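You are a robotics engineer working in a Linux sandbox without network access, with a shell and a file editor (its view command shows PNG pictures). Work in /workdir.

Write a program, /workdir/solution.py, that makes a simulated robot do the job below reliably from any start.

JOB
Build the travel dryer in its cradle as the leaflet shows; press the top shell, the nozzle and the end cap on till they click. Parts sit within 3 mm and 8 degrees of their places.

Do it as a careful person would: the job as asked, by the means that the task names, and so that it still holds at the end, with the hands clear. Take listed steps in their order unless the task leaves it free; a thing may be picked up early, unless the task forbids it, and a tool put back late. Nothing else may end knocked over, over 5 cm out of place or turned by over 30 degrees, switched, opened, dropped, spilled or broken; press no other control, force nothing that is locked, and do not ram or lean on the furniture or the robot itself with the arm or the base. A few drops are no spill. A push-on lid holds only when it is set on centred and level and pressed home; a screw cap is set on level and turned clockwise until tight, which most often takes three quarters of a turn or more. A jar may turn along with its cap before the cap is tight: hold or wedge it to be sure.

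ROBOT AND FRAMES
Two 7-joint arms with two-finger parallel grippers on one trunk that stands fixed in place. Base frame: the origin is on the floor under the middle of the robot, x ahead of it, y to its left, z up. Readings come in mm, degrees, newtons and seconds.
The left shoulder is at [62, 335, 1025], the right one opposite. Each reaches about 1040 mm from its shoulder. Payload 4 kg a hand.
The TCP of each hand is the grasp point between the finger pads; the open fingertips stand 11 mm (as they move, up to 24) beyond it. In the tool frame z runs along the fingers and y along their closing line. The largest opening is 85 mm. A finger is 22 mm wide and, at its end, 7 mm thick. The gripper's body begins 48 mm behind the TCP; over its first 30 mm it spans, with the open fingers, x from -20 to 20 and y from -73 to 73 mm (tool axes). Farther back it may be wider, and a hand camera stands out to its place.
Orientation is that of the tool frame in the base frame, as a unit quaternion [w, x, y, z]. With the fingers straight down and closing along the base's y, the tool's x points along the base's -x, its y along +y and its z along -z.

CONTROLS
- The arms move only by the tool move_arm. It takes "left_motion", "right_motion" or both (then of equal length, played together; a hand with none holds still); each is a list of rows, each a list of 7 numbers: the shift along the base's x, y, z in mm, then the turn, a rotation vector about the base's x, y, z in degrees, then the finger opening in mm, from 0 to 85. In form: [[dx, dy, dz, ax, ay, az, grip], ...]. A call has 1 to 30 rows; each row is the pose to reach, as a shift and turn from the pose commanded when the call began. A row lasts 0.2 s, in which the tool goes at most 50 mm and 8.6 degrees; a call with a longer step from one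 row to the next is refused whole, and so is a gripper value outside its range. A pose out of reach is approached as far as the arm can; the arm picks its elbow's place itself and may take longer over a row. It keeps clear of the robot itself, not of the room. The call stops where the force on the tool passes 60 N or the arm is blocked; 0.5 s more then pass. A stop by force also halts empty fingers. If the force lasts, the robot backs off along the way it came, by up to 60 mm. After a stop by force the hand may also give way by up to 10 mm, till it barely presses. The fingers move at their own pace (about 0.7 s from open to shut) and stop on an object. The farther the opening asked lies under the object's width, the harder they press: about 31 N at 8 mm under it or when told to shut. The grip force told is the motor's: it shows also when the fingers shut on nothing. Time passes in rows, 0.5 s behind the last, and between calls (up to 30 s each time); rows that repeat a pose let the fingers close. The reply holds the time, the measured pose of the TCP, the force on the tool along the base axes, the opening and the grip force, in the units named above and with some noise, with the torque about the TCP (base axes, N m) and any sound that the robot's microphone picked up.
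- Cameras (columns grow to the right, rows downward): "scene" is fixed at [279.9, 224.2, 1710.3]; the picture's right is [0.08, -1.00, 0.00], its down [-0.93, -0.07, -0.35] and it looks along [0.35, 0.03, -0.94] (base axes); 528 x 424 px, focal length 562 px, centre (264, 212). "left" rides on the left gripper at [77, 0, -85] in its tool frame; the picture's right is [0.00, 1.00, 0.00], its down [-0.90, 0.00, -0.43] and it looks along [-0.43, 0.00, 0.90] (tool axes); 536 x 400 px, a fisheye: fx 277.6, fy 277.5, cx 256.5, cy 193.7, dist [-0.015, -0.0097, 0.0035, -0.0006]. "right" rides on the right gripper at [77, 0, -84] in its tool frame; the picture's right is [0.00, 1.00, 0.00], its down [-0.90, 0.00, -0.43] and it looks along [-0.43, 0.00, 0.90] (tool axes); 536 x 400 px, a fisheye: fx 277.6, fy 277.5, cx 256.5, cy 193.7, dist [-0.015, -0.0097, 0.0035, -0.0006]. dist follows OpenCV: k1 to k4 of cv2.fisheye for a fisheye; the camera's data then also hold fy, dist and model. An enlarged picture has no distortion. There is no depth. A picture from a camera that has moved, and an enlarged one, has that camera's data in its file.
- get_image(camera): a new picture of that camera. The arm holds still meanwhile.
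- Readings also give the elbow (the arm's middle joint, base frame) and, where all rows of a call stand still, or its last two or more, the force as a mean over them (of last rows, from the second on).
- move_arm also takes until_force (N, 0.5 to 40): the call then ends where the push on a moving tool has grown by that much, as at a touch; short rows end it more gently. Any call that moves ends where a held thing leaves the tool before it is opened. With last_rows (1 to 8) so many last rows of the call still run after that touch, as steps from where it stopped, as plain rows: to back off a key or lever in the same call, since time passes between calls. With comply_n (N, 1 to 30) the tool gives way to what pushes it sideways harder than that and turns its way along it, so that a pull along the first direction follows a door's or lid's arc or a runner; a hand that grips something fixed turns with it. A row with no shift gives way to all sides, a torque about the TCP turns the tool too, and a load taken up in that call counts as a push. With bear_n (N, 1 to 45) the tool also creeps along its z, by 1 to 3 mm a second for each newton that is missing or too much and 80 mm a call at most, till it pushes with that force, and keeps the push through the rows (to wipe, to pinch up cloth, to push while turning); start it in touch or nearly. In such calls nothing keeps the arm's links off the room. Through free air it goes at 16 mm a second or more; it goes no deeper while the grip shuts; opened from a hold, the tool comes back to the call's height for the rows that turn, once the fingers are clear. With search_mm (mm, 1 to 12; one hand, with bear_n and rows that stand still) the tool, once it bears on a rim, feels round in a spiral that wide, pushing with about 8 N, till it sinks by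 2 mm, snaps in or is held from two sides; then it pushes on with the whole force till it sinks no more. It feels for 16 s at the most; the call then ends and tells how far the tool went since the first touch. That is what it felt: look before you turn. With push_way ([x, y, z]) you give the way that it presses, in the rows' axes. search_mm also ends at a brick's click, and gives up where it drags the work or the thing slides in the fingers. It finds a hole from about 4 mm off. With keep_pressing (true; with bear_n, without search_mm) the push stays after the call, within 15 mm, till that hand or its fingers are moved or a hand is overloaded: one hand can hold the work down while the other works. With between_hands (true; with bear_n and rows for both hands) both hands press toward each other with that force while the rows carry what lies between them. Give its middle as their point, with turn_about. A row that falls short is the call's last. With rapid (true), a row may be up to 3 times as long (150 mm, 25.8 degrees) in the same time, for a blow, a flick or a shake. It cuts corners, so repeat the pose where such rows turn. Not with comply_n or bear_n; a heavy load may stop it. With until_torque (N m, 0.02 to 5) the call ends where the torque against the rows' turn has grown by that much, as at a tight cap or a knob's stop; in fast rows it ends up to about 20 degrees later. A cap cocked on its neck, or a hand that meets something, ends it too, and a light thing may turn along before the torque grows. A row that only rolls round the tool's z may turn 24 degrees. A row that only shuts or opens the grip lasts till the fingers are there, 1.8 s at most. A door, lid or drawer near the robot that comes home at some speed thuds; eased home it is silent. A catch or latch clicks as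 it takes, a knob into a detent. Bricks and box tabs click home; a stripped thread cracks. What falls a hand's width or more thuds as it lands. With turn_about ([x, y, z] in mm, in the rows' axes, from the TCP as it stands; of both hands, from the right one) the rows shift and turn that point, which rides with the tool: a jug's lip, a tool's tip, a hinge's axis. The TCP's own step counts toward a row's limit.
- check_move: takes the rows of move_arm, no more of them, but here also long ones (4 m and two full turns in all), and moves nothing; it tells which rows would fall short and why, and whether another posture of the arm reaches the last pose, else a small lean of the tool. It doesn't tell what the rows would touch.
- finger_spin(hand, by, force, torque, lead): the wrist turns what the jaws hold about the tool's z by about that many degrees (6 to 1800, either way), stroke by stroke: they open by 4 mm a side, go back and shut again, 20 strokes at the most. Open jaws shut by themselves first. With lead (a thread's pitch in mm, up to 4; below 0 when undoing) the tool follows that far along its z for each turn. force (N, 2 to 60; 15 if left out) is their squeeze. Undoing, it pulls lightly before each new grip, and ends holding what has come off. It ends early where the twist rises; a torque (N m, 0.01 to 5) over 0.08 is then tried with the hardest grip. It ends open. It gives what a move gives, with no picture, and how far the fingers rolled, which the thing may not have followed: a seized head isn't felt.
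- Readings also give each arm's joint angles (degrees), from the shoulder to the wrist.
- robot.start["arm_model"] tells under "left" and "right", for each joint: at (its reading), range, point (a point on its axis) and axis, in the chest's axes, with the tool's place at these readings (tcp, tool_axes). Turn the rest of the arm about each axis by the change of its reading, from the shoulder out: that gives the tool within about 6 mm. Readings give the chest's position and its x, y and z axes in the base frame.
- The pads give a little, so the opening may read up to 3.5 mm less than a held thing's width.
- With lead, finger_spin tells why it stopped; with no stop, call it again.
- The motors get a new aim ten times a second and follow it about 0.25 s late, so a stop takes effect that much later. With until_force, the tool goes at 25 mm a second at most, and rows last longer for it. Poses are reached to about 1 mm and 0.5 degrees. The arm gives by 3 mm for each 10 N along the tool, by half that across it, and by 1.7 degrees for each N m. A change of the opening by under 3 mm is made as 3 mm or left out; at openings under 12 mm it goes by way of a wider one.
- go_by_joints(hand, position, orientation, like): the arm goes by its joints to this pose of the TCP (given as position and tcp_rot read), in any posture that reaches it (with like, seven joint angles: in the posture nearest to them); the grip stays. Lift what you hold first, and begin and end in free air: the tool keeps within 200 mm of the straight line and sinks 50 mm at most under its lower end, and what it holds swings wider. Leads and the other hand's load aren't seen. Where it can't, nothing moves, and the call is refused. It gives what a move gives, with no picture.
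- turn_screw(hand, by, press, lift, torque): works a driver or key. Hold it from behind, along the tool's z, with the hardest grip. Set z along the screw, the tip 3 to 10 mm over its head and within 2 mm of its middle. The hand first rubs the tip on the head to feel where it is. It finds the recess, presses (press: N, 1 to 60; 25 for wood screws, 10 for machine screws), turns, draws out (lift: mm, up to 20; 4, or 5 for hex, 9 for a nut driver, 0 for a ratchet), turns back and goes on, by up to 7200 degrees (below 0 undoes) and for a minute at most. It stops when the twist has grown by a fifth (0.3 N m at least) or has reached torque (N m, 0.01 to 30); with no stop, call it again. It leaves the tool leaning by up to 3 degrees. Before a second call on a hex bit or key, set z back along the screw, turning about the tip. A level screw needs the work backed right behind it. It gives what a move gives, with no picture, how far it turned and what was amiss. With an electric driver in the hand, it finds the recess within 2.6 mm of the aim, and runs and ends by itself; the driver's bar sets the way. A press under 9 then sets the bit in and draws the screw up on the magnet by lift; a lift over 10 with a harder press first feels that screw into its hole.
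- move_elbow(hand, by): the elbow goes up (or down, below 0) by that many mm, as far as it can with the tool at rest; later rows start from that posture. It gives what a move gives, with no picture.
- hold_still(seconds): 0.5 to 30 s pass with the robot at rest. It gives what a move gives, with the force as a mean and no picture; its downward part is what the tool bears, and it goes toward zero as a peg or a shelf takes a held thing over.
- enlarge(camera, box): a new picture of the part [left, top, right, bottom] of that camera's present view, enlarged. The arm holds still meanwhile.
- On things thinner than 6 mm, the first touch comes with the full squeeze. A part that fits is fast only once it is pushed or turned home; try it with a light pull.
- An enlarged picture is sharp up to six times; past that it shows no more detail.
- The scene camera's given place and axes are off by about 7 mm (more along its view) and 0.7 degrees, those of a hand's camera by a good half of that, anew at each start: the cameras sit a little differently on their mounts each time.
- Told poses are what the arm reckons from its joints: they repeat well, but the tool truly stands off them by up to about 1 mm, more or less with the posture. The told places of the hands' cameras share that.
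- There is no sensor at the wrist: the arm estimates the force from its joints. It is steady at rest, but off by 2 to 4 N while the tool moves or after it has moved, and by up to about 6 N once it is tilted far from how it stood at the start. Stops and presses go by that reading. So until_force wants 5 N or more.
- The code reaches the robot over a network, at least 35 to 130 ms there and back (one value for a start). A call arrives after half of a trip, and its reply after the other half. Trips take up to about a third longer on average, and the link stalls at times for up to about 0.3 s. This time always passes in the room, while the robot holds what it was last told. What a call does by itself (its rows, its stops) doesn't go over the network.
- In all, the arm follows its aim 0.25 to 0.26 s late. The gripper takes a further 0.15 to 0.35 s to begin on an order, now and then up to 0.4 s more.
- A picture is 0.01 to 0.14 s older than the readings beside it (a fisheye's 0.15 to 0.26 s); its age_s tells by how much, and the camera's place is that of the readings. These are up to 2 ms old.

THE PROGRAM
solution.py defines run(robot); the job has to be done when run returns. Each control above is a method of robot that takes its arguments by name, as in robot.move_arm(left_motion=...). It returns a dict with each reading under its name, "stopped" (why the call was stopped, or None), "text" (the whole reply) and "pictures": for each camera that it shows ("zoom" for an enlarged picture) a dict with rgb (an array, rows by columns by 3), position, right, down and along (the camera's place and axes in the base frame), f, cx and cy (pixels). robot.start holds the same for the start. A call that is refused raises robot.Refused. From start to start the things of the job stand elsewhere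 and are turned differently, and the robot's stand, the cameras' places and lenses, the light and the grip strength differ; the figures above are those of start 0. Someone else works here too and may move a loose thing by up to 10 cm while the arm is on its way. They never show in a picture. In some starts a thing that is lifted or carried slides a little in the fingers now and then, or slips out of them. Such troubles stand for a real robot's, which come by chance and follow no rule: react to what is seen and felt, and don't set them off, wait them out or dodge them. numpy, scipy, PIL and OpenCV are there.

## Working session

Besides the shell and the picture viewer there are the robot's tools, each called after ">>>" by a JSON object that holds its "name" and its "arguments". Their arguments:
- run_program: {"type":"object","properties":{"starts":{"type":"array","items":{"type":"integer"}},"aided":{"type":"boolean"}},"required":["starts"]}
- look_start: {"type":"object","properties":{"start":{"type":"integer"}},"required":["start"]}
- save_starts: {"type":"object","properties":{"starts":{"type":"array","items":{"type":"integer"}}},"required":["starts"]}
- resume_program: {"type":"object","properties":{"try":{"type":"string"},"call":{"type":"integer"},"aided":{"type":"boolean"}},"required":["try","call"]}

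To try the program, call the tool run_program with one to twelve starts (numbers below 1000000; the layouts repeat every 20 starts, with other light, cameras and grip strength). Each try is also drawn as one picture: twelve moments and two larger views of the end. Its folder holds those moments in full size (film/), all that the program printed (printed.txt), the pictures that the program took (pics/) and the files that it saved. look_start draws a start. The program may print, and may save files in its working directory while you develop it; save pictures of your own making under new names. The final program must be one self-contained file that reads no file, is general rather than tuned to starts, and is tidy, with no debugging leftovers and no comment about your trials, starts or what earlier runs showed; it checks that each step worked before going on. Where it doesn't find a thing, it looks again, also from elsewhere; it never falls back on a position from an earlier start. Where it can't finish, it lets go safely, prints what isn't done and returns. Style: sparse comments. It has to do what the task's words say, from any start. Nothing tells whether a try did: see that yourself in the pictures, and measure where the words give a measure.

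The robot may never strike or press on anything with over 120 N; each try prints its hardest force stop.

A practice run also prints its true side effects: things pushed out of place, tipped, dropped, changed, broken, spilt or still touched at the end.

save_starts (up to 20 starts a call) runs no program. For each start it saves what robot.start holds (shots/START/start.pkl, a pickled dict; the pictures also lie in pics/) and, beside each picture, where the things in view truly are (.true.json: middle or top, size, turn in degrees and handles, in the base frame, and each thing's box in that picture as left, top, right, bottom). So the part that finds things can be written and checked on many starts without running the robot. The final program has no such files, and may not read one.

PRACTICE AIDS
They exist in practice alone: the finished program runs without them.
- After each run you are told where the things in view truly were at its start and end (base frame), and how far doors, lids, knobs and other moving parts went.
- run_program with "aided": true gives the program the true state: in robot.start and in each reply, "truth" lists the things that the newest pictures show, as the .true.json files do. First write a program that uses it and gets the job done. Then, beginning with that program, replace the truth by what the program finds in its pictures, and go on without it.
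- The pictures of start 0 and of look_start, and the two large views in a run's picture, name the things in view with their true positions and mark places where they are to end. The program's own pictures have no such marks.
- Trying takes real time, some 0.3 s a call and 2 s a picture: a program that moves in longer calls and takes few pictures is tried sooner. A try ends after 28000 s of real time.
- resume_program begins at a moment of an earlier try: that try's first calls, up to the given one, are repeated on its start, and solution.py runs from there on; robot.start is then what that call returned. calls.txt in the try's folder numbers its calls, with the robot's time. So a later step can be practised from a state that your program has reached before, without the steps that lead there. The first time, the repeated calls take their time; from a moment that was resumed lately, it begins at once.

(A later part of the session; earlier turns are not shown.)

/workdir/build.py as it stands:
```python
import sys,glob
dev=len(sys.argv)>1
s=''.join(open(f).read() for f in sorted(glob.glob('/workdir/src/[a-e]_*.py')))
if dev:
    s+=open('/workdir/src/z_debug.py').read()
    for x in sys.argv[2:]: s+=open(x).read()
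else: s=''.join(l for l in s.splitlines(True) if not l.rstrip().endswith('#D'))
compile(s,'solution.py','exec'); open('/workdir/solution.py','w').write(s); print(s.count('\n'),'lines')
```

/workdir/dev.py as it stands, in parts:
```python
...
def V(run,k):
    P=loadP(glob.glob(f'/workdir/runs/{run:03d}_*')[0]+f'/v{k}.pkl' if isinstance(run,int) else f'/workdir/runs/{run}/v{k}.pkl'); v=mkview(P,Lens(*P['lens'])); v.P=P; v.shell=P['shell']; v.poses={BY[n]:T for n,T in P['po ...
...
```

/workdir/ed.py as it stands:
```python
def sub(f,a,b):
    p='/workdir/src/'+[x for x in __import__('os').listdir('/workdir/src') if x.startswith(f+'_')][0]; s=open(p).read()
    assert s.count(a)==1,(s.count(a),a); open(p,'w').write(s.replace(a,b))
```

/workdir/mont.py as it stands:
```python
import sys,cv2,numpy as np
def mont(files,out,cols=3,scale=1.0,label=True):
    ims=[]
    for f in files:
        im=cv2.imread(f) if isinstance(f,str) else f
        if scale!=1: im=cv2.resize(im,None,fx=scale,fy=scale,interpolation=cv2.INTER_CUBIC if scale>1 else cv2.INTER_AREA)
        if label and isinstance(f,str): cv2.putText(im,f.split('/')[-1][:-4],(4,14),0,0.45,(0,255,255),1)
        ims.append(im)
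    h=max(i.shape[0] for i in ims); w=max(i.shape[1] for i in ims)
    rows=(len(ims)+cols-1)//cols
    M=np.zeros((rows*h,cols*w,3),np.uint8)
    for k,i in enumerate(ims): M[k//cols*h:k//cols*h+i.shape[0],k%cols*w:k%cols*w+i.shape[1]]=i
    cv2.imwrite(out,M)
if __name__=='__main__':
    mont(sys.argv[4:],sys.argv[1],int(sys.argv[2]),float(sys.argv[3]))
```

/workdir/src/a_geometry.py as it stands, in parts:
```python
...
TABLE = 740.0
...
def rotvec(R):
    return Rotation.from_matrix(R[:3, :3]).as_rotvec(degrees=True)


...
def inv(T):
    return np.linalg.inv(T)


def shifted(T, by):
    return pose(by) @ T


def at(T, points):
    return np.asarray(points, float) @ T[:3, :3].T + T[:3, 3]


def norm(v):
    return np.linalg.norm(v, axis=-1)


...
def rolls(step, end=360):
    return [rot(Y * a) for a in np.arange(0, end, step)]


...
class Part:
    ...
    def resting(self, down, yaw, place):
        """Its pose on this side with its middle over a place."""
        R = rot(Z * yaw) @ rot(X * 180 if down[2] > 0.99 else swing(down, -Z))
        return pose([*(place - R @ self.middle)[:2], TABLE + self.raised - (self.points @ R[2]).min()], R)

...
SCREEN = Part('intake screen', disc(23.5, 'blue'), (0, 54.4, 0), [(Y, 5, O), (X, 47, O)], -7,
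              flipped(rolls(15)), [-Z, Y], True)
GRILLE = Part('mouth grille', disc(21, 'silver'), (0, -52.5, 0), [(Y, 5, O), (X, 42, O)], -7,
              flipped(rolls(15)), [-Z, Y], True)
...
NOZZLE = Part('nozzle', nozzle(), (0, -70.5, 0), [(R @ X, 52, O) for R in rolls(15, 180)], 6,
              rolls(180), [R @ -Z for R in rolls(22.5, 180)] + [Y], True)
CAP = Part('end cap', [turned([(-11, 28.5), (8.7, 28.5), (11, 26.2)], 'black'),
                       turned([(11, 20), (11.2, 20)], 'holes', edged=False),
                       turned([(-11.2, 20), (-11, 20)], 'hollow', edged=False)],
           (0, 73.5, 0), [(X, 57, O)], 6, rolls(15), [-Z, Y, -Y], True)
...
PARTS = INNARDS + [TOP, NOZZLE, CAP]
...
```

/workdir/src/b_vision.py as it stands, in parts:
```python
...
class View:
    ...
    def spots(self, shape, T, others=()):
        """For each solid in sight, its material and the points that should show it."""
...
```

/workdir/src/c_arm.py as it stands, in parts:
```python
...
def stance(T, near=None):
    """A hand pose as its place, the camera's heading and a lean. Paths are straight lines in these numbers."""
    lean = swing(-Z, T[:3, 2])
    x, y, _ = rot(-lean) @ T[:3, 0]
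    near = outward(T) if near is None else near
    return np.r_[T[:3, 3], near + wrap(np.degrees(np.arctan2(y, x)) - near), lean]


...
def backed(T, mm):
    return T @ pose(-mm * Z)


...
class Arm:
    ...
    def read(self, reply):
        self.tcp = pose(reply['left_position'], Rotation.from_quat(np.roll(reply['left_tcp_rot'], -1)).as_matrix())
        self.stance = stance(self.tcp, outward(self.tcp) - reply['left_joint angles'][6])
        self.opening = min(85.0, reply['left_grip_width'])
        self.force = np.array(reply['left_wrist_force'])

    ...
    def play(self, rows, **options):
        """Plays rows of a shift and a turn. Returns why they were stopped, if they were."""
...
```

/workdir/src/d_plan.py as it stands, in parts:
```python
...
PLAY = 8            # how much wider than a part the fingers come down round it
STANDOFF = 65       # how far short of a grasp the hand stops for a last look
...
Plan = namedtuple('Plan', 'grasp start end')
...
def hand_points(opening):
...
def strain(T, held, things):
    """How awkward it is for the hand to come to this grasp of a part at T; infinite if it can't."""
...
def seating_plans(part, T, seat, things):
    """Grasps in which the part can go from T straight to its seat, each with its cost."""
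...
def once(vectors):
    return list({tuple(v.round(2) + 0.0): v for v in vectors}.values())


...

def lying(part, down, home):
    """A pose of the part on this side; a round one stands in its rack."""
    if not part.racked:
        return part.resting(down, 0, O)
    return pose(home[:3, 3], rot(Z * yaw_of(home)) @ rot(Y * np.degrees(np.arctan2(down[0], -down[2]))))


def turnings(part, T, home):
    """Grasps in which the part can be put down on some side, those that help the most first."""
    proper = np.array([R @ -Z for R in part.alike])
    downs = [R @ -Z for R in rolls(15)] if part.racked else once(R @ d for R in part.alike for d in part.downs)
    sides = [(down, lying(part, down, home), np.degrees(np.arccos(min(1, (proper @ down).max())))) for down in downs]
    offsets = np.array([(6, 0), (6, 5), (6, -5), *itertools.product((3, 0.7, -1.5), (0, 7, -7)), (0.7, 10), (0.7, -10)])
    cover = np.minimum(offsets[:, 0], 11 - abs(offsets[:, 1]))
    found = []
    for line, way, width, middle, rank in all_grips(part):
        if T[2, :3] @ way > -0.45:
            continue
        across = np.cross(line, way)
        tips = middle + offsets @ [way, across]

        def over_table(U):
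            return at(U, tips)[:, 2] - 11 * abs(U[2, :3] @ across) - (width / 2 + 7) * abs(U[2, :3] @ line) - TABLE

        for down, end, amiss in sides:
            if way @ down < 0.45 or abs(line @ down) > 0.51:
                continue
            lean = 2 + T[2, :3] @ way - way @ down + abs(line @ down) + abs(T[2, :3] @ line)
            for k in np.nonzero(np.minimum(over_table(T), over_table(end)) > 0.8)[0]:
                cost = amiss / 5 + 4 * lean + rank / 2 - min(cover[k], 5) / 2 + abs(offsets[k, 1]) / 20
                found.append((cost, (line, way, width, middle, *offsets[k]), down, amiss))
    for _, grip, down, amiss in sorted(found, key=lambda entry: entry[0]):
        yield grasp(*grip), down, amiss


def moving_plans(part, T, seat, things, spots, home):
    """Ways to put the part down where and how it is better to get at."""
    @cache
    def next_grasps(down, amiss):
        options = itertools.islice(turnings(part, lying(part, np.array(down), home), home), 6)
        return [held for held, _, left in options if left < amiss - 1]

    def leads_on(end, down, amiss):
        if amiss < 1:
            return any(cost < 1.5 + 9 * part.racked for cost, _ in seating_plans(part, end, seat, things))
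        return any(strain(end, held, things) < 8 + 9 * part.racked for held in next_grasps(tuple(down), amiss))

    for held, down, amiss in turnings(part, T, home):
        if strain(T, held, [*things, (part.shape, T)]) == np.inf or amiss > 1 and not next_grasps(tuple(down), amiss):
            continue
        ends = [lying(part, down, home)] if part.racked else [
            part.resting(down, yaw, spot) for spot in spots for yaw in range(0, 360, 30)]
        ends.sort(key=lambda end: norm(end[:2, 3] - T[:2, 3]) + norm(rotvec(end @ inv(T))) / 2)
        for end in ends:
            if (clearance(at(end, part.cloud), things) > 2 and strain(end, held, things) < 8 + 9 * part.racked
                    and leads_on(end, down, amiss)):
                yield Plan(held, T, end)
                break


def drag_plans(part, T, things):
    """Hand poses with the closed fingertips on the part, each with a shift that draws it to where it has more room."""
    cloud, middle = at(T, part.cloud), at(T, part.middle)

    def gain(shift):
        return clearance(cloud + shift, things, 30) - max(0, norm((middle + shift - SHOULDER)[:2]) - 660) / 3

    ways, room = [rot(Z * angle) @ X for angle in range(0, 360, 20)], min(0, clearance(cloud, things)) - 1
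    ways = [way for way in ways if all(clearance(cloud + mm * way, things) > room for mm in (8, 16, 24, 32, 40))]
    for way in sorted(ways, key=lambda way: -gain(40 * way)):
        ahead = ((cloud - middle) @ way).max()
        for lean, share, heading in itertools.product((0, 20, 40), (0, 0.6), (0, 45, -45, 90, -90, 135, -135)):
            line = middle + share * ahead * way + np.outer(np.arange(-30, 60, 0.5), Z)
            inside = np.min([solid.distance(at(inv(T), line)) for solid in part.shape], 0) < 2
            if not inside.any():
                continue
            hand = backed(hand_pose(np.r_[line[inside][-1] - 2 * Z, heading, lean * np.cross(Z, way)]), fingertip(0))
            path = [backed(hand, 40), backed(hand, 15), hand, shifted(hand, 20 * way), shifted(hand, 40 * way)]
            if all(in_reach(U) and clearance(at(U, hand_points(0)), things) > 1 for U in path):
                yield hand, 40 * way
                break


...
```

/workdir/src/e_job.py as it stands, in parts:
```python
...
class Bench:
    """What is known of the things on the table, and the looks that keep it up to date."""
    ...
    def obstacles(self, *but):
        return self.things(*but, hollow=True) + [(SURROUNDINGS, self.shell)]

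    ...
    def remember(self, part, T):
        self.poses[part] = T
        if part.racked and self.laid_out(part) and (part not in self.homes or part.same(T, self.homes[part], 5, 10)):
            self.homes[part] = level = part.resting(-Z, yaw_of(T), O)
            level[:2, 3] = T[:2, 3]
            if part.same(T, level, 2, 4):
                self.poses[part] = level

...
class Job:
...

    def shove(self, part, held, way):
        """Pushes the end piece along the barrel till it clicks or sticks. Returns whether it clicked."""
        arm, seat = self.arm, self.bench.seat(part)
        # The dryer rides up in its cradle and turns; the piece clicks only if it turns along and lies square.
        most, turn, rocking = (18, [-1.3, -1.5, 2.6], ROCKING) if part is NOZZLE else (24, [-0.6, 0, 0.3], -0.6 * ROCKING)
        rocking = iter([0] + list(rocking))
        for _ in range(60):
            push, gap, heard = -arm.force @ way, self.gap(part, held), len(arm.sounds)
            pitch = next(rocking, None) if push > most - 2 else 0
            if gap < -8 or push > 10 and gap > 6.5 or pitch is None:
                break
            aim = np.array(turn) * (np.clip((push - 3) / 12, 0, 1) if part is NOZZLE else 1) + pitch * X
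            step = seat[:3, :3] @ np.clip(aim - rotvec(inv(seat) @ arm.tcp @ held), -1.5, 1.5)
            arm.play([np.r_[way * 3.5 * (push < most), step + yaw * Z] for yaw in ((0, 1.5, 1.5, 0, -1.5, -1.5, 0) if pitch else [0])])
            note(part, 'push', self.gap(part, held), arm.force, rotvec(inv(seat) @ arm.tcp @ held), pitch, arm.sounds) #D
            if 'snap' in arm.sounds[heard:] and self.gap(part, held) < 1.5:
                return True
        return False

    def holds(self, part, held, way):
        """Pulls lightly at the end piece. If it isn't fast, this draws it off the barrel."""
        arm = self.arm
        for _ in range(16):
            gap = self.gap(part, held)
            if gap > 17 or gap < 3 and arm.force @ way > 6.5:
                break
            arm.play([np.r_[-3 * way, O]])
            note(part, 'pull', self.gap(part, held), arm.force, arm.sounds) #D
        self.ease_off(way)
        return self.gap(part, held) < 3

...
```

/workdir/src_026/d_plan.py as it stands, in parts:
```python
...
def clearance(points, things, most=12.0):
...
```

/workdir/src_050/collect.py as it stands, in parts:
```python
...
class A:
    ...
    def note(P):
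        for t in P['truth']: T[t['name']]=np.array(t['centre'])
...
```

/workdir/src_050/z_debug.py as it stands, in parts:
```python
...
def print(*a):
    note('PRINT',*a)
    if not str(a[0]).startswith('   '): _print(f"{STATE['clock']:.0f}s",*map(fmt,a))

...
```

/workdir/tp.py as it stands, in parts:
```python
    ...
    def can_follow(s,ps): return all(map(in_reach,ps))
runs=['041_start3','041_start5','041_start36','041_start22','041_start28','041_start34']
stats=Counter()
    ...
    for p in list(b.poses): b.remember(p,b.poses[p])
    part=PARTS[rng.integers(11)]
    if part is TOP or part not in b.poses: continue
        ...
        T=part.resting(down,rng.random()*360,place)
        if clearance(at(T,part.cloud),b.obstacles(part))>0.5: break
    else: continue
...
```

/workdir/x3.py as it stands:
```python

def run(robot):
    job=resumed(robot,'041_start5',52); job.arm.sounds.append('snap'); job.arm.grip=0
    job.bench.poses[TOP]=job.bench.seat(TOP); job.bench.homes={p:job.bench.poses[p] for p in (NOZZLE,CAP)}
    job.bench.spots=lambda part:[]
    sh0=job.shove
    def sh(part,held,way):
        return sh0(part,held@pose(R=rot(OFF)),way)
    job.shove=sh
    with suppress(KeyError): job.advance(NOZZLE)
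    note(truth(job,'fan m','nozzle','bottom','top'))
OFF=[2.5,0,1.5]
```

```bash
cd /workdir && python3 - <<'E'
from ed import sub
sub('a',"[(R @ X, 52, O) for R in rolls(15, 180)], 6,","[(R @ X, 52, -4 * Y) for R in rolls(15, 180)], 6,")
sub('a',"(0, 73.5, 0), [(X, 57, O)], 6,","(0, 73.5, 0), [(X, 57, 3 * Y)], 6,")
E
sed -i 's/^OFF=.*/OFF=[0,0,0]/' x3.py; python3 build.py dev x3.py; grep -hE "nozzle in hand|cap in hand" runs/041_*/log.txt | cut -c1-70 | awk '{print $4,$5,$6,$7,$8,$9}' | tr '\n' ';'
```

```text
1651 lines
nozzle in hand 0.92 [-0.49 0.03;end cap in hand 0.82 [0.20;nozzle in hand 0.93 [0.28 0.09;end cap in hand 0.80 [0.35;nozzle in hand 0.92 [0.19 0.06;end cap in hand 0.88 [-1.3;nozzle in hand 0.82 [0.02 0.13;end cap in hand 0.86 [-0.85;nozzle in hand 0.91 [-0.14 0.06;end cap in hand 0.83 [-0.09;nozzle in hand 0.85 [-0.49 0.13;end cap in hand 0.81 [-0.26;nozzle in hand 0.91 [-0.40 0.08;end cap in hand 0.79 [-0.82;nozzle in hand 0.93 [-0.09 0.05;end cap in hand 0.88 [-0.41;nozzle in hand 0.92 [-0.01 0.00;end cap in hand 0.80 [-0.06;nozzle in hand 0.92 [0.61 -0.03;nozzle in hand 0.93 [0.25 -0.01;end cap in hand 0.86 [-0.29;
```

>>> {"name": "resume_program", "arguments": {"try": "041_start5", "call": 295, "aided": true}}

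```text
start 5: the program ran to its end; ended at 448 s after 31 calls; force stops 0; side effects: none; picture: runs/052_start5/film.png
truly, at the start (base frame, mm): heater middle [794.0, 542.0, 760.0], turned -171.0 degrees; fan motor middle [784.0, 610.0, 760.0], turned -96.0 degrees; mouth grille middle [682.0, 520.0, 761.0], turned 0.0 degrees; intake screen middle [682.0, 600.0, 764.0], turned 0.0 degrees; cold shot button middle [573.0, 418.0, 750.0], turned -72.0 degrees; switch block middle [604.0, 254.0, 750.0], turned 74.0 degrees; capacitor middle [590.0, 100.0, 750.0], turned 131.0 degrees; cord inlet middle [565.0, 197.0, 750.0], turned 96.0 degrees; top shell middle [734.0, 195.0, 763.0], turned -92.0 degrees; slim nozzle middle [596.0, 510.0, 766.0], turned 90.0 degrees; end cap middle [595.0, 611.0, 769.0], turned 180.0 degrees; new fan middle [668.0, 47.0, 752.0], turned -90.0 degrees; filter cap middle [728.0, -88.0, 884.0], turned -25.0 degrees; blow-dryer body middle [750.0, -42.0, 813.0], turned -25.0 degrees
truly, at the end (base frame, mm): heater middle [743.0, 372.0, 786.0], turned 90.0 degrees; mouth grille middle [743.0, 340.0, 785.0], turned 58.0 degrees; cold shot button middle [700.0, 401.0, 785.0], turned -90.0 degrees; switch block middle [671.0, 401.0, 785.0], turned -90.0 degrees; top shell middle [690.0, 393.0, 801.0], turned -90.0 degrees; slim nozzle middle [744.0, 307.0, 786.0], turned 26.0 degrees; end cap middle [595.0, 611.0, 769.0], turned 180.0 degrees; bottom shell middle [690.0, 393.0, 771.0], turned -90.0 degrees; travel dryer leaflet middle [935.0, 395.0, 873.0], turned -90.0 degrees; new fan middle [668.0, 47.0, 752.0], turned -90.0 degrees; blow-dryer body middle [750.0, -42.0, 813.0], turned -25.0 degrees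; filter cap middle [728.0, -88.0, 884.0], turned -25.0 degrees; dryer repair leaflet middle [935.0, -88.0, 873.0], turned -90.0 degrees
```

```bash
cd /workdir && cut -c1-150 runs/052_*/log.txt | tail -32
```

```text
0s c1 p0 nozzle take [597.8 520.9 780.8 -90.0 -0.22 0.79 0.00] put [742.9 318.0 800.1 -90.3 0.00 -0.00 0.00] 52 True
420s c5 p1 nozzle glance [0.94 0.59 0.55] T[596.6 524.7 765.8][0.96 0.11 -0.33]
420s c6 p1 nozzle take [596.6 520.7 780.8 -90.3 0.00 -0.00 0.00] put [742.9 318.0 800.1 -90.3 0.00 -0.00 0.00] 52 True
428s c11 p1 nozzle grip 52.9 [-0.37 0.01 -0.64]
428s c12 p2 nozzle in hand 0.95 [0.67 -0.06 0.00]
434s c16 p3 nozzle slid -0.07 0.84
438s c19 p3 nozzle enter 0 0 8.7 [2.0 -7.1 -1.2]
439s c20 p3 nozzle push 5.1 [3.0 -7.9 -1.0] [-0.48 -0.81 0.90] 0 [snap]
440s c21 p3 nozzle push 4.5 [2.1 -9.6 -0.20] [-0.65 -0.81 1.1] 0 [snap]
440s c22 p3 nozzle push 3.3 [3.6 -11.5 -1.0] [-0.89 -0.89 1.4] 0 [snap]
441s c23 p3 nozzle push 2.5 [4.0 -14.0 0.00] [-1.3 -0.98 1.4] 0 [snap]
442s c24 p3 nozzle push 1.00 [5.2 -15.9 0.30] [-1.2 -1.2 2.5] 0 [snap]
443s c25 p3 nozzle push -0.58 [7.7 -17.7 0.00] [-1.7 -2.0 2.7] 0 [snap]
443s c26 p3   ! None : snap [746.6 324.0 804.4 -87.6] 52.9 
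443s c26 p3 nozzle push -5.0 [5.0 -17.2 0.70] [-1.1 -1.6 2.7] 0 [snap snap]
448s c31 p3 top sh [690, 393, 801] -90 0 | slim n [744, 307, 786] 26 90 | bottom [690, 393, 771] -90 0
```

```bash
cd /workdir && python3 - <<'E'
from ed import sub
import re
s=open('src/e_job.py').read()
a=s.index("    def shove("); b=s.index("    def holds(")
s=s[:a]+'''    def shove(self, part, held, way):
        """Pushes the end piece along the barrel till it clicks or sticks. Returns whether it clicked."""
        arm, seat = self.arm, self.bench.seat(part)
        for wiggle in [O] * 12 + [X, Z, -X, -Z] * 2:
            push, gap, heard = -arm.force @ way, self.gap(part, held), len(arm.sounds)
            if gap < -9 or push > 10 and gap > 6.5:
                break
            # Under the nozzle's push the dryer rides up in its cradle and turns; the hand turns along.
            aim = np.clip((push - 3) / 12, 0, 1) * np.array([-1.3, -1.5, 2.6]) if part is NOZZLE else -0.6 * X
            turn = seat[:3, :3] @ np.clip(aim + 1.5 * wiggle - rotvec(inv(seat) @ arm.tcp @ held), -1.5, 1.5)
            arm.play([np.r_[way * 3.5 * (push < 25), turn]])
            note(part, 'push', self.gap(part, held), arm.force, rotvec(inv(seat) @ arm.tcp @ held), arm.sounds) #D
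            if 'snap' in arm.sounds[heard:] and self.gap(part, held) < 1.5:
                return True
        return False

'''+s[b:]
s=re.sub(r"ROCKING = .*\n","",s)
open('src/e_job.py','w').write(s)
sub('d','''def lying(part, down, home):
    """A pose of the part on this side; a round one stands in its rack."""
    if not part.racked:
''','''def in_rack(part, down):
    return part.racked and abs(down[1]) < 0.5


def lying(part, down, home):
    """A pose of the part on this side; a round one on its rim stands in its rack."""
    if not in_rack(part, down):
''')
sub('d','''    downs = [R @ -Z for R in rolls(15)] if part.racked else once(R @ d for R in part.alike for d in part.downs)
''','''    downs = [down for down in once(R @ d for R in part.alike for d in part.downs) if not in_rack(part, down)]
    downs += [R @ -Z for R in rolls(15)] * part.racked
''')
sub('d',"ends = [lying(part, down, home)] if part.racked else [","ends = [lying(part, down, home)] if in_rack(part, down) else [")
s=open('src/d_plan.py').read()
a=s.index("def moving_plans("); b=s.index("def drag_plans(")
s=s[:a]+'''def moving_plans(part, T, seat, things, spots, home):
    """Ways to put the part down where and how it is better to get at."""
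    def fits(U, held, things):
        return strain(U, held, things) < 8 + 9 * part.racked

    @cache
    def sequels(down, amiss):
        """Grasps that would turn it further from this side, and in which it can be put down again."""
        start = lying(part, np.array(down), home)
        options = itertools.islice(turnings(part, start, home), 400)
        return list(itertools.islice((held for held, side, left in options if left < amiss - 1 and (
            not in_rack(part, side) or fits(lying(part, side, home), held, things))), 6))

    def leads_on(end, down, amiss):
        if amiss < 1:
            return any(cost < 1.5 + 9 * part.racked for cost, _ in seating_plans(part, end, seat, things))
        return any(fits(end, held, [*things, (part.shape, end)]) for held in sequels(tuple(down), amiss))

    for held, down, amiss in turnings(part, T, home):
        if strain(T, held, [*things, (part.shape, T)]) == np.inf or amiss > 1 and not sequels(tuple(down), amiss):
            continue
        ends = [lying(part, down, home)] if in_rack(part, down) else [
            part.resting(down, yaw, spot) for spot in spots for yaw in range(0, 360, 30)]
        ends.sort(key=lambda end: norm(end[:2, 3] - T[:2, 3]) + norm(rotvec(end @ inv(T))) / 2)
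        for end in ends:
            if clearance(at(end, part.cloud), things) > 2 and fits(end, held, things) and leads_on(end, down, amiss):
                yield Plan(held, T, end)
                break


'''+s[b:]
open('src/d_plan.py','w').write(s)
E
sed -i 's/if clearance(at(T,part.cloud),b.obstacles(part))>0.5: break/if clearance(at(T,part.cloud),b.obstacles(part))>0.5 and clearance(np.array([T[:3,3]+Z*z for z in range(0,50,4)]),b.things(part))>0: break/' tp.py
(OMP_NUM_THREADS=1 timeout 550 python3 tp.py 2 200 > tp2.txt 2>&1 &); OMP_NUM_THREADS=1 timeout 550 python3 tp.py 1 200 > tp1.txt 2>&1; cat tp1.txt tp2.txt
```

```text
041_start3 cold shot button [0. 1. 0.] [-77. -14. -35.] 4 drag move seat 3 s
```

```bash
cd /workdir && pkill -f tp.py; python3 - <<'E'
s=open('src/d_plan.py').read()
a=s.index("    def leads_on("); b=s.index("def drag_plans(")
s=s[:a]+'''    @cache
    def ends(down):
        poses = [lying(part, np.array(down), home)] if in_rack(part, down) else [
            part.resting(np.array(down), yaw, spot) for spot in spots for yaw in range(0, 360, 30)]
        return sorted(poses, key=lambda end: norm(end[:2, 3] - T[:2, 3]) + norm(rotvec(end @ inv(T))) / 2)

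    @cache
    def leads_on(down, k, amiss):
        end = ends(down)[k]
        if clearance(at(end, part.cloud), things) < 2:
            return False
        if amiss < 1:
            return any(cost < 1.5 + 9 * part.racked for cost, _ in seating_plans(part, end, seat, things))
        return any(fits(end, held, [*things, (part.shape, end)]) for held in sequels(down, amiss))

    tried = Counter()
    for held, down, amiss in turnings(part, T, home):
        down = tuple(down)
        if tried[down] < 15 and strain(T, held, [*things, (part.shape, T)]) < np.inf:
            tried[down] += not in_rack(part, down)
            for k, end in enumerate(ends(down)):
                if fits(end, held, []) and leads_on(down, k, amiss) and fits(end, held, things):
                    yield Plan(held, T, end)
                    break


'''+s[b:]
open('src/d_plan.py','w').write(s)
E
cat > tp0.py <<'E'
import sys,cProfile,pstats,signal
def h(*a): raise KeyboardInterrupt
signal.signal(signal.SIGALRM,h); signal.alarm(100)
pr=cProfile.Profile(); pr.enable()
try: exec(open('tp.py').read())
except KeyboardInterrupt: print('INT',run,part.name,down,out,stats)
pr.disable(); pstats.Stats(pr).sort_stats('cumtime').print_stats(14)
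E
OMP_NUM_THREADS=1 python3 tp0.py 1 200 | cut -c1-150 | grep -v '^$'
```

```text
041_start3 cold shot button [0. 1. 0.] [-77. -14. -35.] 4 drag move seat 4 s
041_start5 mouth grille [0. 1. 0.] [-78.  88. -43.] 20 drag drag drag drag drag drag drag drag 42 s
041_start28 cold shot button [0. 1. 0.] [ 64.  14. -35.] 19 drag move move seat 4 s
041_start5 capacitor [0. 1. 0.] [-74.  -8. -34.] 7 drag move move seat 5 s
041_start34 capacitor [-0.  0.  1.] [-37.  -5. -35.] 5 STUCK 4 s
INT 041_start28 mouth grille [-0. -1.  0.] [] Counter({(2, 'seat'): 44, (1, 'seat'): 15, (3, 'seat'): 4, (4, 'seat'): 2, (8, 'drag'): 1, (1, 'STUCK'):
         64566524 function calls (64516819 primitive calls) in 99.932 seconds
   Ordered by: cumulative time
   List reduced from 2347 to 14 due to restriction <14>
   ncalls  tottime  percall  cumtime  percall filename:lineno(function)
    407/1    0.006    0.000  100.000  100.000 {built-in method builtins.exec}
      133    0.008    0.000   92.012    0.692 /workdir/src/e_job.py:209(plan)
      253    0.001    0.000   89.260    0.353 /workdir/src/e_job.py:222(<genexpr>)
      253    0.003    0.000   89.259    0.353 /workdir/src/e_job.py:217(candidates)
      123    0.137    0.001   66.413    0.540 /workdir/src/d_plan.py:120(moving_plans)
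    57010    0.419    0.000   59.577    0.001 /workdir/src/d_plan.py:29(strain)
   120874   17.756    0.000   51.681    0.000 /workdir/src/a_geometry.py:110(clearance)
350113/316197    0.099    0.000   41.030    0.000 {built-in method builtins.min}
   140674    0.116    0.000   40.938    0.000 /workdir/src/d_plan.py:37(<genexpr>)
  5028153   30.322    0.000   30.322    0.000 {method 'reduce' of 'numpy.ufunc' objects}
       68    0.114    0.002   22.872    0.336 /workdir/src/e_job.py:177(spots)
    43957    0.036    0.000   20.509    0.000 /workdir/src/d_plan.py:122(fits)
     2228    0.014    0.000   18.569    0.008 /workdir/src/d_plan.py:139(leads_on)
    58014    0.057    0.000   15.837    0.000 {built-in method builtins.all}
```

```bash
cd /workdir && cat > tq.py <<'E'
exec(open('dev.py').read())
for run in ['041_start3','041_start5','041_start36','041_start22','041_start28','041_start34']:
    v=V(run,7); b=Bench(None); b.shell=v.shell; b.poses=dict(V(run,5).poses or V(run,6).poses or v.poses)
    for p in list(b.poses): b.remember(p,b.poses[p])
    for part in (SCREEN,GRILLE,NOZZLE,CAP):
        if part not in b.homes: print(run,part.name,'no home'); continue
        P=dict(b.poses)
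        for p in PARTS[:PARTS.index(part)]: b.poses[p]=b.seat(p)
        home=b.homes[part]; things=b.obstacles(part); start=part.resting(Y,0,O); ok=[]; n=0
        for i,(held,side,left) in enumerate(turnings(part,start,home)):
            if left>1: break
            n+=1
            if i<3000 and len(ok)<3:
                c=strain(lying(part,side,home),held,things)
                if c<17: ok.append((i,round(c,1),stance(lying(part,side,home)@held.hand)[3:].round().tolist()))
        print(run,part.name,at(inv(b.shell),home[:3,3])[:2].round(),n,ok); b.poses=P
E
python3 tq.py
```

```text
041_start3 intake screen [-60. 207.] 720 [(1, np.float64(5.9), [90.0, 45.0, -0.0, 0.0]), (3, np.float64(5.9), [90.0, 45.0, -0.0, 0.0]), (5, np.float64(5.9), [90.0, 45.0, -0.0, 0.0])]
041_start3 mouth grille [-61. 129.] 624 [(48, np.float64(7.4), [90.0, 37.0, 0.0, -0.0]), (50, np.float64(7.4), [90.0, 37.0, 0.0, -0.0]), (52, np.float64(7.4), [90.0, 37.0, 0.0, -0.0])]
041_start3 nozzle [-146.  133.] 336 [(0, np.float64(4.9), [90.0, 45.0, 0.0, -0.0]), (3, np.float64(4.9), [90.0, 45.0, 0.0, -0.0]), (4, np.float64(4.2), [90.0, 37.0, 0.0, -0.0])]
041_start3 end cap [-147.  218.] 4272 [(0, np.float64(5.0), [-91.0, 45.0, -1.0, 0.0]), (1, np.float64(4.9), [89.0, 45.0, -1.0, 0.0]), (2, np.float64(5.0), [-91.0, 45.0, -1.0, 0.0])]
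041_start5 intake screen [-62. 207.] 720 [(1, np.float64(5.9), [90.0, 45.0, -0.0, 0.0]), (3, np.float64(5.9), [90.0, 45.0, -0.0, 0.0]), (5, np.float64(5.9), [90.0, 45.0, -0.0, 0.0])]
041_start5 mouth grille [-62. 128.] 624 [(48, np.float64(7.1), [87.0, 37.0, -2.0, 0.0]), (50, np.float64(7.1), [87.0, 37.0, -2.0, 0.0]), (52, np.float64(7.1), [87.0, 37.0, -2.0, 0.0])]
041_start5 nozzle [-147.  132.] 336 [(0, np.float64(4.9), [90.0, 45.0, 0.0, -0.0]), (3, np.float64(4.9), [90.0, 45.0, 0.0, -0.0]), (4, np.float64(4.1), [90.0, 37.0, 0.0, -0.0])]
041_start5 end cap [-148.  217.] 4272 [(0, np.float64(5.1), [-92.0, 45.0, -1.0, 0.0]), (1, np.float64(4.8), [88.0, 45.0, -1.0, 0.0]), (2, np.float64(5.1), [-92.0, 45.0, -1.0, 0.0])]
041_start36 intake screen [-60. 207.] 720 [(1, np.float64(6.0), [90.0, 45.0, -0.0, 0.0]), (3, np.float64(6.0), [90.0, 45.0, -0.0, 0.0]), (5, np.float64(6.0), [90.0, 45.0, -0.0, 0.0])]
041_start36 mouth grille [-61. 127.] 624 [(48, np.float64(7.2), [88.0, 37.0, -2.0, 0.0]), (50, np.float64(7.2), [88.0, 37.0, -2.0, 0.0]), (52, np.float64(7.2), [88.0, 37.0, -2.0, 0.0])]
041_start36 nozzle [-146.  132.] 336 [(0, np.float64(4.9), [90.0, 45.0, 0.0, -0.0]), (3, np.float64(4.9), [90.0, 45.0, 0.0, -0.0]), (4, np.float64(4.2), [90.0, 37.0, 0.0, -0.0])]
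041_start36 end cap [-147.  217.] 4272 [(0, np.float64(5.0), [-91.0, 45.0, -1.0, 0.0]), (1, np.float64(4.9), [89.0, 45.0, -1.0, 0.0]), (2, np.float64(5.0), [-91.0, 45.0, -1.0, 0.0])]
041_start22 intake screen [-59. 207.] 720 [(1, np.float64(6.0), [90.0, 45.0, 0.0, -0.0]), (3, np.float64(6.0), [90.0, 45.0, 0.0, -0.0]), (5, np.float64(6.0), [90.0, 45.0, 0.0, -0.0])]
041_start22 mouth grille [-55. 128.] 624 [(48, np.float64(6.9), [94.0, 37.0, 3.0, -0.0]), (50, np.float64(6.9), [94.0, 37.0, 3.0, -0.0]), (52, np.float64(6.9), [94.0, 37.0, 3.0, -0.0])]
041_start22 nozzle [-144.  133.] 336 [(0, np.float64(4.9), [90.0, 45.0, 0.0, -0.0]), (3, np.float64(4.9), [90.0, 45.0, 0.0, -0.0]), (4, np.float64(4.2), [90.0, 37.0, 0.0, -0.0])]
041_start22 end cap [-145.  218.] 4272 [(0, np.float64(5.0), [-91.0, 45.0, -1.0, 0.0]), (1, np.float64(4.9), [89.0, 45.0, -1.0, 0.0]), (2, np.float64(5.0), [-91.0, 45.0, -1.0, 0.0])]
041_start28 intake screen [-61. 206.] 720 [(1, np.float64(6.2), [90.0, 45.0, 0.0, -0.0]), (3, np.float64(6.2), [90.0, 45.0, 0.0, -0.0]), (5, np.float64(6.2), [90.0, 45.0, 0.0, -0.0])]
041_start28 mouth grille [-61. 128.] 624 [(48, np.float64(7.3), [89.0, 37.0, -1.0, 0.0]), (50, np.float64(7.3), [89.0, 37.0, -1.0, 0.0]), (52, np.float64(7.3), [89.0, 37.0, -1.0, 0.0])]
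041_start28 nozzle [-146.  133.] 336 [(0, np.float64(4.9), [90.0, 45.0, -0.0, 0.0]), (3, np.float64(4.9), [90.0, 45.0, -0.0, 0.0]), (4, np.float64(4.2), [90.0, 37.0, -0.0, 0.0])]
041_start28 end cap [-147.  217.] 4272 [(0, np.float64(5.0), [-92.0, 45.0, -1.0, 0.0]), (1, np.float64(4.9), [88.0, 45.0, -1.0, 0.0]), (2, np.float64(5.0), [-92.0, 45.0, -1.0, 0.0])]
041_start34 intake screen [-60. 207.] 720 [(48, np.float64(6.1), [90.0, 37.0, 0.0, -0.0]), (49, np.float64(8.0), [-90.0, 37.0, 0.0, -0.0]), (50, np.float64(6.1), [90.0, 37.0, 0.0, -0.0])]
041_start34 mouth grille [-61. 128.] 624 [(48, np.float64(7.2), [88.0, 37.0, -1.0, 0.0]), (50, np.float64(7.2), [88.0, 37.0, -1.0, 0.0]), (52, np.float64(7.2), [88.0, 37.0, -1.0, 0.0])]
041_start34 nozzle [-145.  132.] 336 [(0, np.float64(4.9), [90.0, 45.0, 0.0, -0.0]), (3, np.float64(4.9), [90.0, 45.0, 0.0, -0.0]), (4, np.float64(4.2), [90.0, 37.0, 0.0, -0.0])]
041_start34 end cap [-146.  217.] 4272 [(0, np.float64(5.0), [-91.0, 45.0, -1.0, 0.0]), (1, np.float64(4.9), [89.0, 45.0, -1.0, 0.0]), (2, np.float64(5.0), [-91.0, 45.0, -1.0, 0.0])]
```

```bash
cd /workdir && python3 - <<'E'
from ed import sub
sub('e',"        return sorted(free, key=lambda p: norm(p - self.poses[part][:3, 3]))[:40:2]","        free.sort(key=lambda p: norm(p - self.poses[part][:3, 3]))\n        return free[:24:2] + free[24::7]")
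E
(OMP_NUM_THREADS=1 timeout 500 python3 tp.py 2 200 > tp2.txt 2>&1 &); OMP_NUM_THREADS=1 timeout 500 python3 tp.py 1 200 > tp1.txt 2>&1; cat tp1.txt tp2.txt
```

```text
041_start3 cold shot button [0. 1. 0.] [-77. -14. -35.] 4 drag move seat 3 s
041_start5 mouth grille [0. 1. 0.] [-78.  88. -43.] 20 drag drag drag drag drag drag drag drag 30 s
041_start28 cold shot button [0. 1. 0.] [ 64.  14. -35.] 19 drag move move seat 3 s
041_start5 capacitor [0. 1. 0.] [-74.  -8. -34.] 7 drag move move seat 4 s
041_start34 capacitor [-0.  0.  1.] [-37.  -5. -35.] 5 STUCK 4 s
041_start28 cold shot button [0. 1. 0.] [ 49.  29. -35.] 3 STUCK 2 s
041_start28 mouth grille [0. 1. 0.] [-34. 115. -43.] 12 drag drag drag drag drag drag drag drag 31 s
041_start22 cord inlet [ 0.  0. -1.] [ 37.  -1. -35.] 6 STUCK 1 s
041_start34 capacitor [-0.  0.  1.] [-53. -12. -35.] 11 drag seat 3 s
041_start5 intake screen [ 0. -1. -0.] [-17. 157. -43.] 17 drag drag drag drag drag drag drag drag 25 s
041_start22 cord inlet [0. 0. 1.] [ 29. -17. -35.] 2 STUCK 2 s
041_start34 capacitor [-1.  0.  0.] [ 43.  11. -39.] 12 STUCK 2 s
041_start3 mouth grille [0. 1. 0.] [-71. 148. -43.] 33 drag drag drag move seat 13 s
041_start34 mouth grille [0. 1. 0.] [-70.  46. -43.] 2 drag drag drag drag drag move seat 23 s
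Counter({(2, 'seat'): 103, (1, 'seat'): 41, (3, 'seat'): 23, (1, 'STUCK'): 5, (8, 'drag'): 3, (4, 'seat'): 2, (5, 'seat'): 1, (7, 'seat'): 1})
041_start3 mouth grille [0. 1. 0.] [-63.  84. -43.] 11 drag drag drag drag drag move seat 19 s
041_start5 cold shot button [ 0.  0. -1.] [-49.  -7. -35.] 10 drag move seat 3 s
041_start36 intake screen [ 0. -1. -0.] [-11.  90. -43.] 10 drag drag drag drag drag drag drag drag 29 s
041_start34 mouth grille [0. 1. 0.] [-37.  -7. -43.] 7 drag drag move seat 14 s
041_start3 mouth grille [1.  0.  0.3] [-67.  44. -24.] 5 move seat 15 s
041_start28 cold shot button [-0.  0.  1.] [ 53.  17. -35.] 14 STUCK 2 s
041_start36 mouth grille [0. 1. 0.] [-43. 159. -43.] 37 drag drag drag drag drag drag drag drag 32 s
041_start28 cold shot button [-1.  0. -0.] [ 58.  21. -39.] 13 move move move move move move move move 3 s
041_start34 capacitor [-0. -1.  0.] [-50. -24. -34.] 3 drag move move seat 4 s
041_start34 capacitor [0. 1. 0.] [ 62. -14. -34.] 17 drag STUCK 4 s
041_start34 capacitor [1. 0. 0.] [-59. -44. -39.] 4 drag move seat 2 s
041_start28 mouth grille [0. 1. 0.] [-101.  124.  -43.] 6 drag drag drag drag drag drag drag drag 31 s
```

```bash
cd /workdir && cat > tq.py <<'E'
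exec(open('dev.py').read())
run='041_start36'
v=V(run,7); b=Bench(None); b.shell=v.shell; b.poses=dict(V(run,5).poses or V(run,6).poses or v.poses); b.views=[V(run,k) for k in (1,3,4)]
for p in list(b.poses): b.remember(p,b.poses[p])
part=GRILLE; b.poses[SCREEN]=b.seat(SCREEN); home=b.homes[part]
T=b.poses[part]=part.resting(Y,0,at(b.shell,[-43,159,0])); things=b.obstacles(part)
op=[(h,tuple(d.round(1)),a) for h,d,a in turnings(part,T,home)]
print(Counter((d if a>1 else 0,round(a)) for h,d,a in op))
print([(d,round(strain(T,h,[*things,(part.shape,T)]),1),h.width) for h,d,a in op if a>1][:8])
print(at(inv(b.shell),b.spots(part))[:,:2].round().tolist())
start=lying(part,Y,home)
seq=[h for h,s,l in itertools.islice(turnings(part,start,home),400) if l<1 and strain(lying(part,s,home),h,things)<17][:6]
print([stance(start@h.hand).round().tolist() for h in seq])
for sp in b.spots(part)[::3]:
    print(at(inv(b.shell),sp)[:2].round(),[round(min(strain(part.resting(Y,yaw,sp),h,things) for h in seq),1) for yaw in range(0,360,30)])
E
python3 tq.py | sed 's/np.float64//g'
```

```text
Counter({(((0.0), (1.0), (0.0)), 90): 1008, (0, 0): 624})
[(((0.0), (1.0), (0.0)), (0.4), 42), (((0.0), (1.0), (0.0)), (0.5), 42), (((0.0), (1.0), (0.0)), (0.3), 42), (((0.0), (1.0), (0.0)), (0.6), 42), (((0.0), (1.0), (0.0)), (0.2), 42), (((0.0), (1.0), (0.0)), (0.7), 42), (((0.0), (1.0), (0.0)), (0.2), 42), (((0.0), (1.0), (0.0)), (0.7), 42)]
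[[-50.0, 165.0], [-65.0, 165.0], [-20.0, 150.0], [-80.0, 165.0], [-20.0, 195.0], [-95.0, 180.0], [-80.0, 90.0], [-170.0, 45.0], [-170.0, 15.0], [-80.0, -45.0], [-155.0, -30.0], [-80.0, -60.0], [-140.0, -45.0], [-140.0, -60.0], [-80.0, -90.0], [-50.0, -105.0], [-125.0, -105.0], [-95.0, -120.0], [-80.0, -240.0]]
[[0.0, 11.0, 764.0, -270.0, -52.0, -0.0, 0.0], [6.0, 10.0, 764.0, 60.0, -45.0, 26.0, 0.0], [8.0, 8.0, 764.0, 45.0, -37.0, 37.0, 0.0], [10.0, 6.0, 764.0, 30.0, -26.0, 45.0, 0.0], [-8.0, 8.0, 764.0, -225.0, -37.0, -37.0, 0.0], [-6.0, -10.0, 764.0, -120.0, 45.0, -26.0, 0.0]]
[-50. 165.] [inf, inf, inf, inf, inf, inf, inf, inf, inf, inf, inf, inf]
[-80. 165.] [inf, inf, inf, inf, inf, inf, inf, inf, inf, inf, inf, inf]
[-80.  90.] [inf, inf, inf, inf, inf, inf, inf, inf, inf, inf, inf, inf]
[-80. -45.] [inf, inf, inf, inf, inf, inf, inf, inf, inf, inf, inf, inf]
[-140.  -45.] [inf, inf, inf, inf, inf, inf, inf, inf, inf, inf, inf, inf]
[ -50. -105.] [inf, inf, inf, inf, inf, inf, inf, inf, inf, inf, inf, inf]
[ -80. -240.] [inf, inf, inf, inf, inf, inf, inf, inf, inf, inf, inf, inf]
```

```bash
cd /workdir && python3 - <<'E'
from ed import sub
sub('d','''def strain(T, held, things):''','''def over_table(T, held):
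    return at(T @ held.hand, hand_points(min(85, round(held.width) + PLAY)))[:, 2].min() > TABLE + 0.5


def strain(T, held, things):''')
sub('d','''    if hand[2, 2] > -0.45 or not all(map(in_reach, (hand, backed(hand, STANDOFF), shifted(hand, 60 * Z)))):
        return np.inf
    points = hand_points(min(85, round(held.width) + PLAY))
    if at(hand, points)[:, 2].min() < TABLE + 0.5:
        return np.inf
''','''    if hand[2, 2] > -0.45 or not over_table(T, held) or not all(map(in_reach, (hand, backed(hand, STANDOFF), shifted(hand, 60 * Z)))):
        return np.inf
    points = hand_points(min(85, round(held.width) + PLAY))
''')
sub('d','''        def over_table(U):
            return at(U, tips)''','''        def tip_heights(U):
            return at(U, tips)''')
sub('d',"np.minimum(over_table(T), over_table(end)) > 0.8","np.minimum(tip_heights(T), tip_heights(end)) > 0.8")
sub('d','''        options = itertools.islice(turnings(part, start, home), 400)
        return list(itertools.islice((held for held, side, left in options if left < amiss - 1 and (
            not in_rack(part, side) or fits(lying(part, side, home), held, things))), 6))
''','''        found = []
        for held, side, left in turnings(part, start, home):
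            end = lying(part, side, home)
            if len(found) < 6 and left < amiss - 1 and over_table(start, held) and (
                    fits(end, held, things) if in_rack(part, side) else over_table(end, held)):
                found.append(held)
        return found
''')
E
sed -i 's/^    part=PARTS\[rng.integers(11)\]/    part=PARTS[rng.integers(11)] if len(sys.argv)<4 else [SCREEN,GRILLE,NOZZLE,CAP][rng.integers(4)]/' tp.py
(OMP_NUM_THREADS=1 timeout 400 python3 tp.py 2 100 r > tp2.txt 2>&1 &); OMP_NUM_THREADS=1 timeout 400 python3 tp.py 1 200 > tp1.txt 2>&1; cat tp1.txt tp2.txt
```

```text
041_start3 cold shot button [0. 1. 0.] [-77. -14. -35.] 4 drag move seat 3 s
041_start28 cold shot button [0. 1. 0.] [ 64.  14. -35.] 19 drag move move seat 3 s
041_start5 capacitor [0. 1. 0.] [-74.  -8. -34.] 7 drag move move seat 4 s
041_start34 capacitor [-0.  0.  1.] [-37.  -5. -35.] 5 STUCK 4 s
041_start28 cold shot button [0. 1. 0.] [ 49.  29. -35.] 3 STUCK 2 s
041_start22 cord inlet [ 0.  0. -1.] [ 37.  -1. -35.] 6 STUCK 1 s
041_start34 capacitor [-0.  0.  1.] [-53. -12. -35.] 11 drag seat 3 s
041_start5 intake screen [ 0. -1. -0.] [-17. 157. -43.] 17 drag drag drag drag drag drag drag drag 25 s
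041_start22 cord inlet [0. 0. 1.] [ 29. -17. -35.] 2 STUCK 2 s
041_start34 capacitor [-1.  0.  0.] [ 43.  11. -39.] 12 STUCK 2 s
041_start34 mouth grille [0. 1. 0.] [-70.  46. -43.] 2 drag move move seat 11 s
Counter({(2, 'seat'): 103, (1, 'seat'): 41, (3, 'seat'): 26, (1, 'STUCK'): 5, (4, 'seat'): 3, (8, 'drag'): 1})
041_start22 mouth grille [-0. -1. -0.] [-40. -10. -43.] 4 STUCK 6 s
041_start28 mouth grille [0. 1. 0.] [-70.  40. -43.] 2 drag move move seat 10 s
041_start34 mouth grille [-0.5  0.  -0.9] [-41. -21. -24.] 2 drag seat 36 s
041_start5 intake screen [ 0. -1.  0.] [-32.  86. -43.] 6 drag drag drag drag drag drag drag drag 29 s
041_start36 intake screen [ 0. -1.  0.] [-47. 198. -43.] 8 drag drag drag drag drag drag drag drag 27 s
041_start3 mouth grille [0. 1. 0.] [-50. -14. -43.] 2 drag move seat 6 s
041_start36 mouth grille [-0.9  0.   0.5] [-66.  43. -24.] 5 move seat 23 s
Counter({(2, 'seat'): 94, (1, 'seat'): 52, (3, 'seat'): 30, (8, 'drag'): 4, (4, 'seat'): 2, (7, 'seat'): 1, (1, 'STUCK'): 1, (8, 'move'): 1, (2, 'STUCK'): 1})
```

```bash
cd /workdir && pkill -f tp.py; cat > tq.py <<'E'
exec(open('dev.py').read())
run='041_start36'
v=V(run,7); b=Bench(None); b.shell=v.shell; b.poses=dict(V(run,5).poses or V(run,6).poses or v.poses); b.views=[V(run,k) for k in (1,3,4)]
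for p in list(b.poses): b.remember(p,b.poses[p])
part=SCREEN; home=b.homes[part]
T=b.poses[part]=part.resting(Y,0,at(b.shell,[-17,157,0])); things=b.obstacles(part)
print({p.name[-6:]:at(inv(b.shell),U[:3,3])[:2].round().tolist() for p,U in b.poses.items()})
start=lying(part,Y,home)
seq=[(h,s) for h,s,l in turnings(part,start,home) if l<1 and over_table(start,h) and strain(lying(part,s,home),h,things)<17]
print(len(seq),Counter((round(norm(stance(start@h.hand)[4:])),round((start@h.hand)[2,0],1)) for h,s in seq))
for sp in b.spots(part):
    print(at(inv(b.shell),sp)[:2].round(),[round(min(min(strain(part.resting(Y,yaw,sp),h,things) for h,s in S) for yaw in range(0,360,30)),1) for S in (seq[:6],seq[::len(seq)//20+1])],end=' ')
E
python3 tq.py | sed 's/np.float64//g'
```

```text
{'acitor': [-180.0, -236.0], 'nozzle': [-146.0, 132.0], ' inlet': [51.0, -303.0], 'nd cap': [-147.0, 217.0], 'heater': [33.0, 139.0], 'button': [-135.0, -198.0], 'screen': [-17.0, 157.0], ' shell': [40.0, -195.0], ' block': [-191.0, -125.0], 'grille': [-61.0, 127.0], ' motor': [-41.0, 241.0]}
96 Counter({(60, (0.9)): 48, (45, (-0.7)): 24, (52, (0.8)): 17, (53, (0.8)): 7})
[-20. 165.] [(7.7), (7.7)] [-20. 180.] [(5.0), (5.0)] [-95. 180.] [inf, inf] [-80. -60.] [inf, (5.5)] [-110.  -60.] [(6.4), (5.5)] [-65. -75.] [inf, (5.4)] [-170.  -30.] [(4.8), (4.8)] [-155.  -45.] [(5.0), (5.0)] [-140.  -60.] [(5.0), (5.0)] [-65. -90.] [(7.1), (5.3)] [-80. -90.] [(4.9), (4.9)] [-155.  -60.] [(5.0), (5.0)] [-140.  -75.] [(5.0), (5.0)] [-155.  -75.] [(5.0), (5.0)] [-125. -105.] [(4.9), (4.9)] [ -80. -240.] [(5.0), (5.0)] 
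```

```bash
cd /workdir && cat > tq.py <<'E'
exec(open('dev.py').read())
for run,xy in (('041_start36',[-47,198]),('041_start5',[-17,157])):
    v=V(run,7); b=Bench(None); b.shell=v.shell; b.poses=dict(V(run,5).poses or V(run,6).poses or v.poses); b.views=[V(run,k) for k in (1,3,4)]
    for p in list(b.poses): b.remember(p,b.poses[p])
    part=SCREEN; home=b.homes[part]
    T=b.poses[part]=part.resting(-Y,0,at(b.shell,[*xy,0])); things=b.obstacles(part)
    op=[(h,tuple(d.round(1)),a) for h,d,a in turnings(part,T,home)]
    print(Counter((d if a>1 else 0,round(a),strain(T,h,[*things,(part.shape,T)])<99) for h,d,a in op))
    start=lying(part,-Y,home)
    seq=[(h,s) for h,s,l in turnings(part,start,home) if l<1 and over_table(start,h) and strain(lying(part,s,home),h,things)<17]
    print(len(seq),Counter((round(norm(stance(start@h.hand)[4:])),round((start@h.hand)[2,0],1)) for h,s in seq))
    for sp in b.spots(part):
        print(at(inv(b.shell),sp)[:2].round(),[round(min(min(strain(part.resting(-Y,yaw,sp),h,th) for h,s in seq[:6]) for yaw in range(0,360,30)),1) for th in (things,)] if seq else '',end=' ')
    print(next(moving_plans(part,T,b.seat(part),things,b.spots(part),home),None) is not None)
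E
python3 tq.py | sed 's/np.float64//g'
```

```text
Counter({(((-0.0), (-1.0), (-0.0)), 90, False): 698, (0, 0, False): 648, (((-0.0), (-1.0), (-0.0)), 90, np.True_): 310, (0, 0, np.True_): 72})
0 Counter()
[-20. 180.]  [-20. 165.]  [-95. 165.]  [-170.  -30.]  [-140.  -45.]  [-110.  -60.]  [-125.  -60.]  [-65. -75.]  [-80. -75.]  [-155.  -60.]  [-125.  -75.]  [-140.  -75.]  [-80. -90.]  [ -65. -105.]  [ -65. -120.]  [ -80. -240.]  False
Counter({(((-0.0), (-1.0), (-0.0)), 90, False): 692, (0, 0, False): 670, (((-0.0), (-1.0), (-0.0)), 90, np.True_): 316, (0, 0, np.True_): 50})
0 Counter()
[-35. 165.]  [-95. 180.]  [-95. -60.]  [-140.  -45.]  [-80. -75.]  [-125.  -60.]  [-95. -75.]  [-110.  -75.]  [-170.  -45.]  [-125.  -75.]  [-95. -90.]  [-110.  -90.]  [-170.  -60.]  [-170.  -75.]  [ -20. -240.]  [-125. -240.]  False
```

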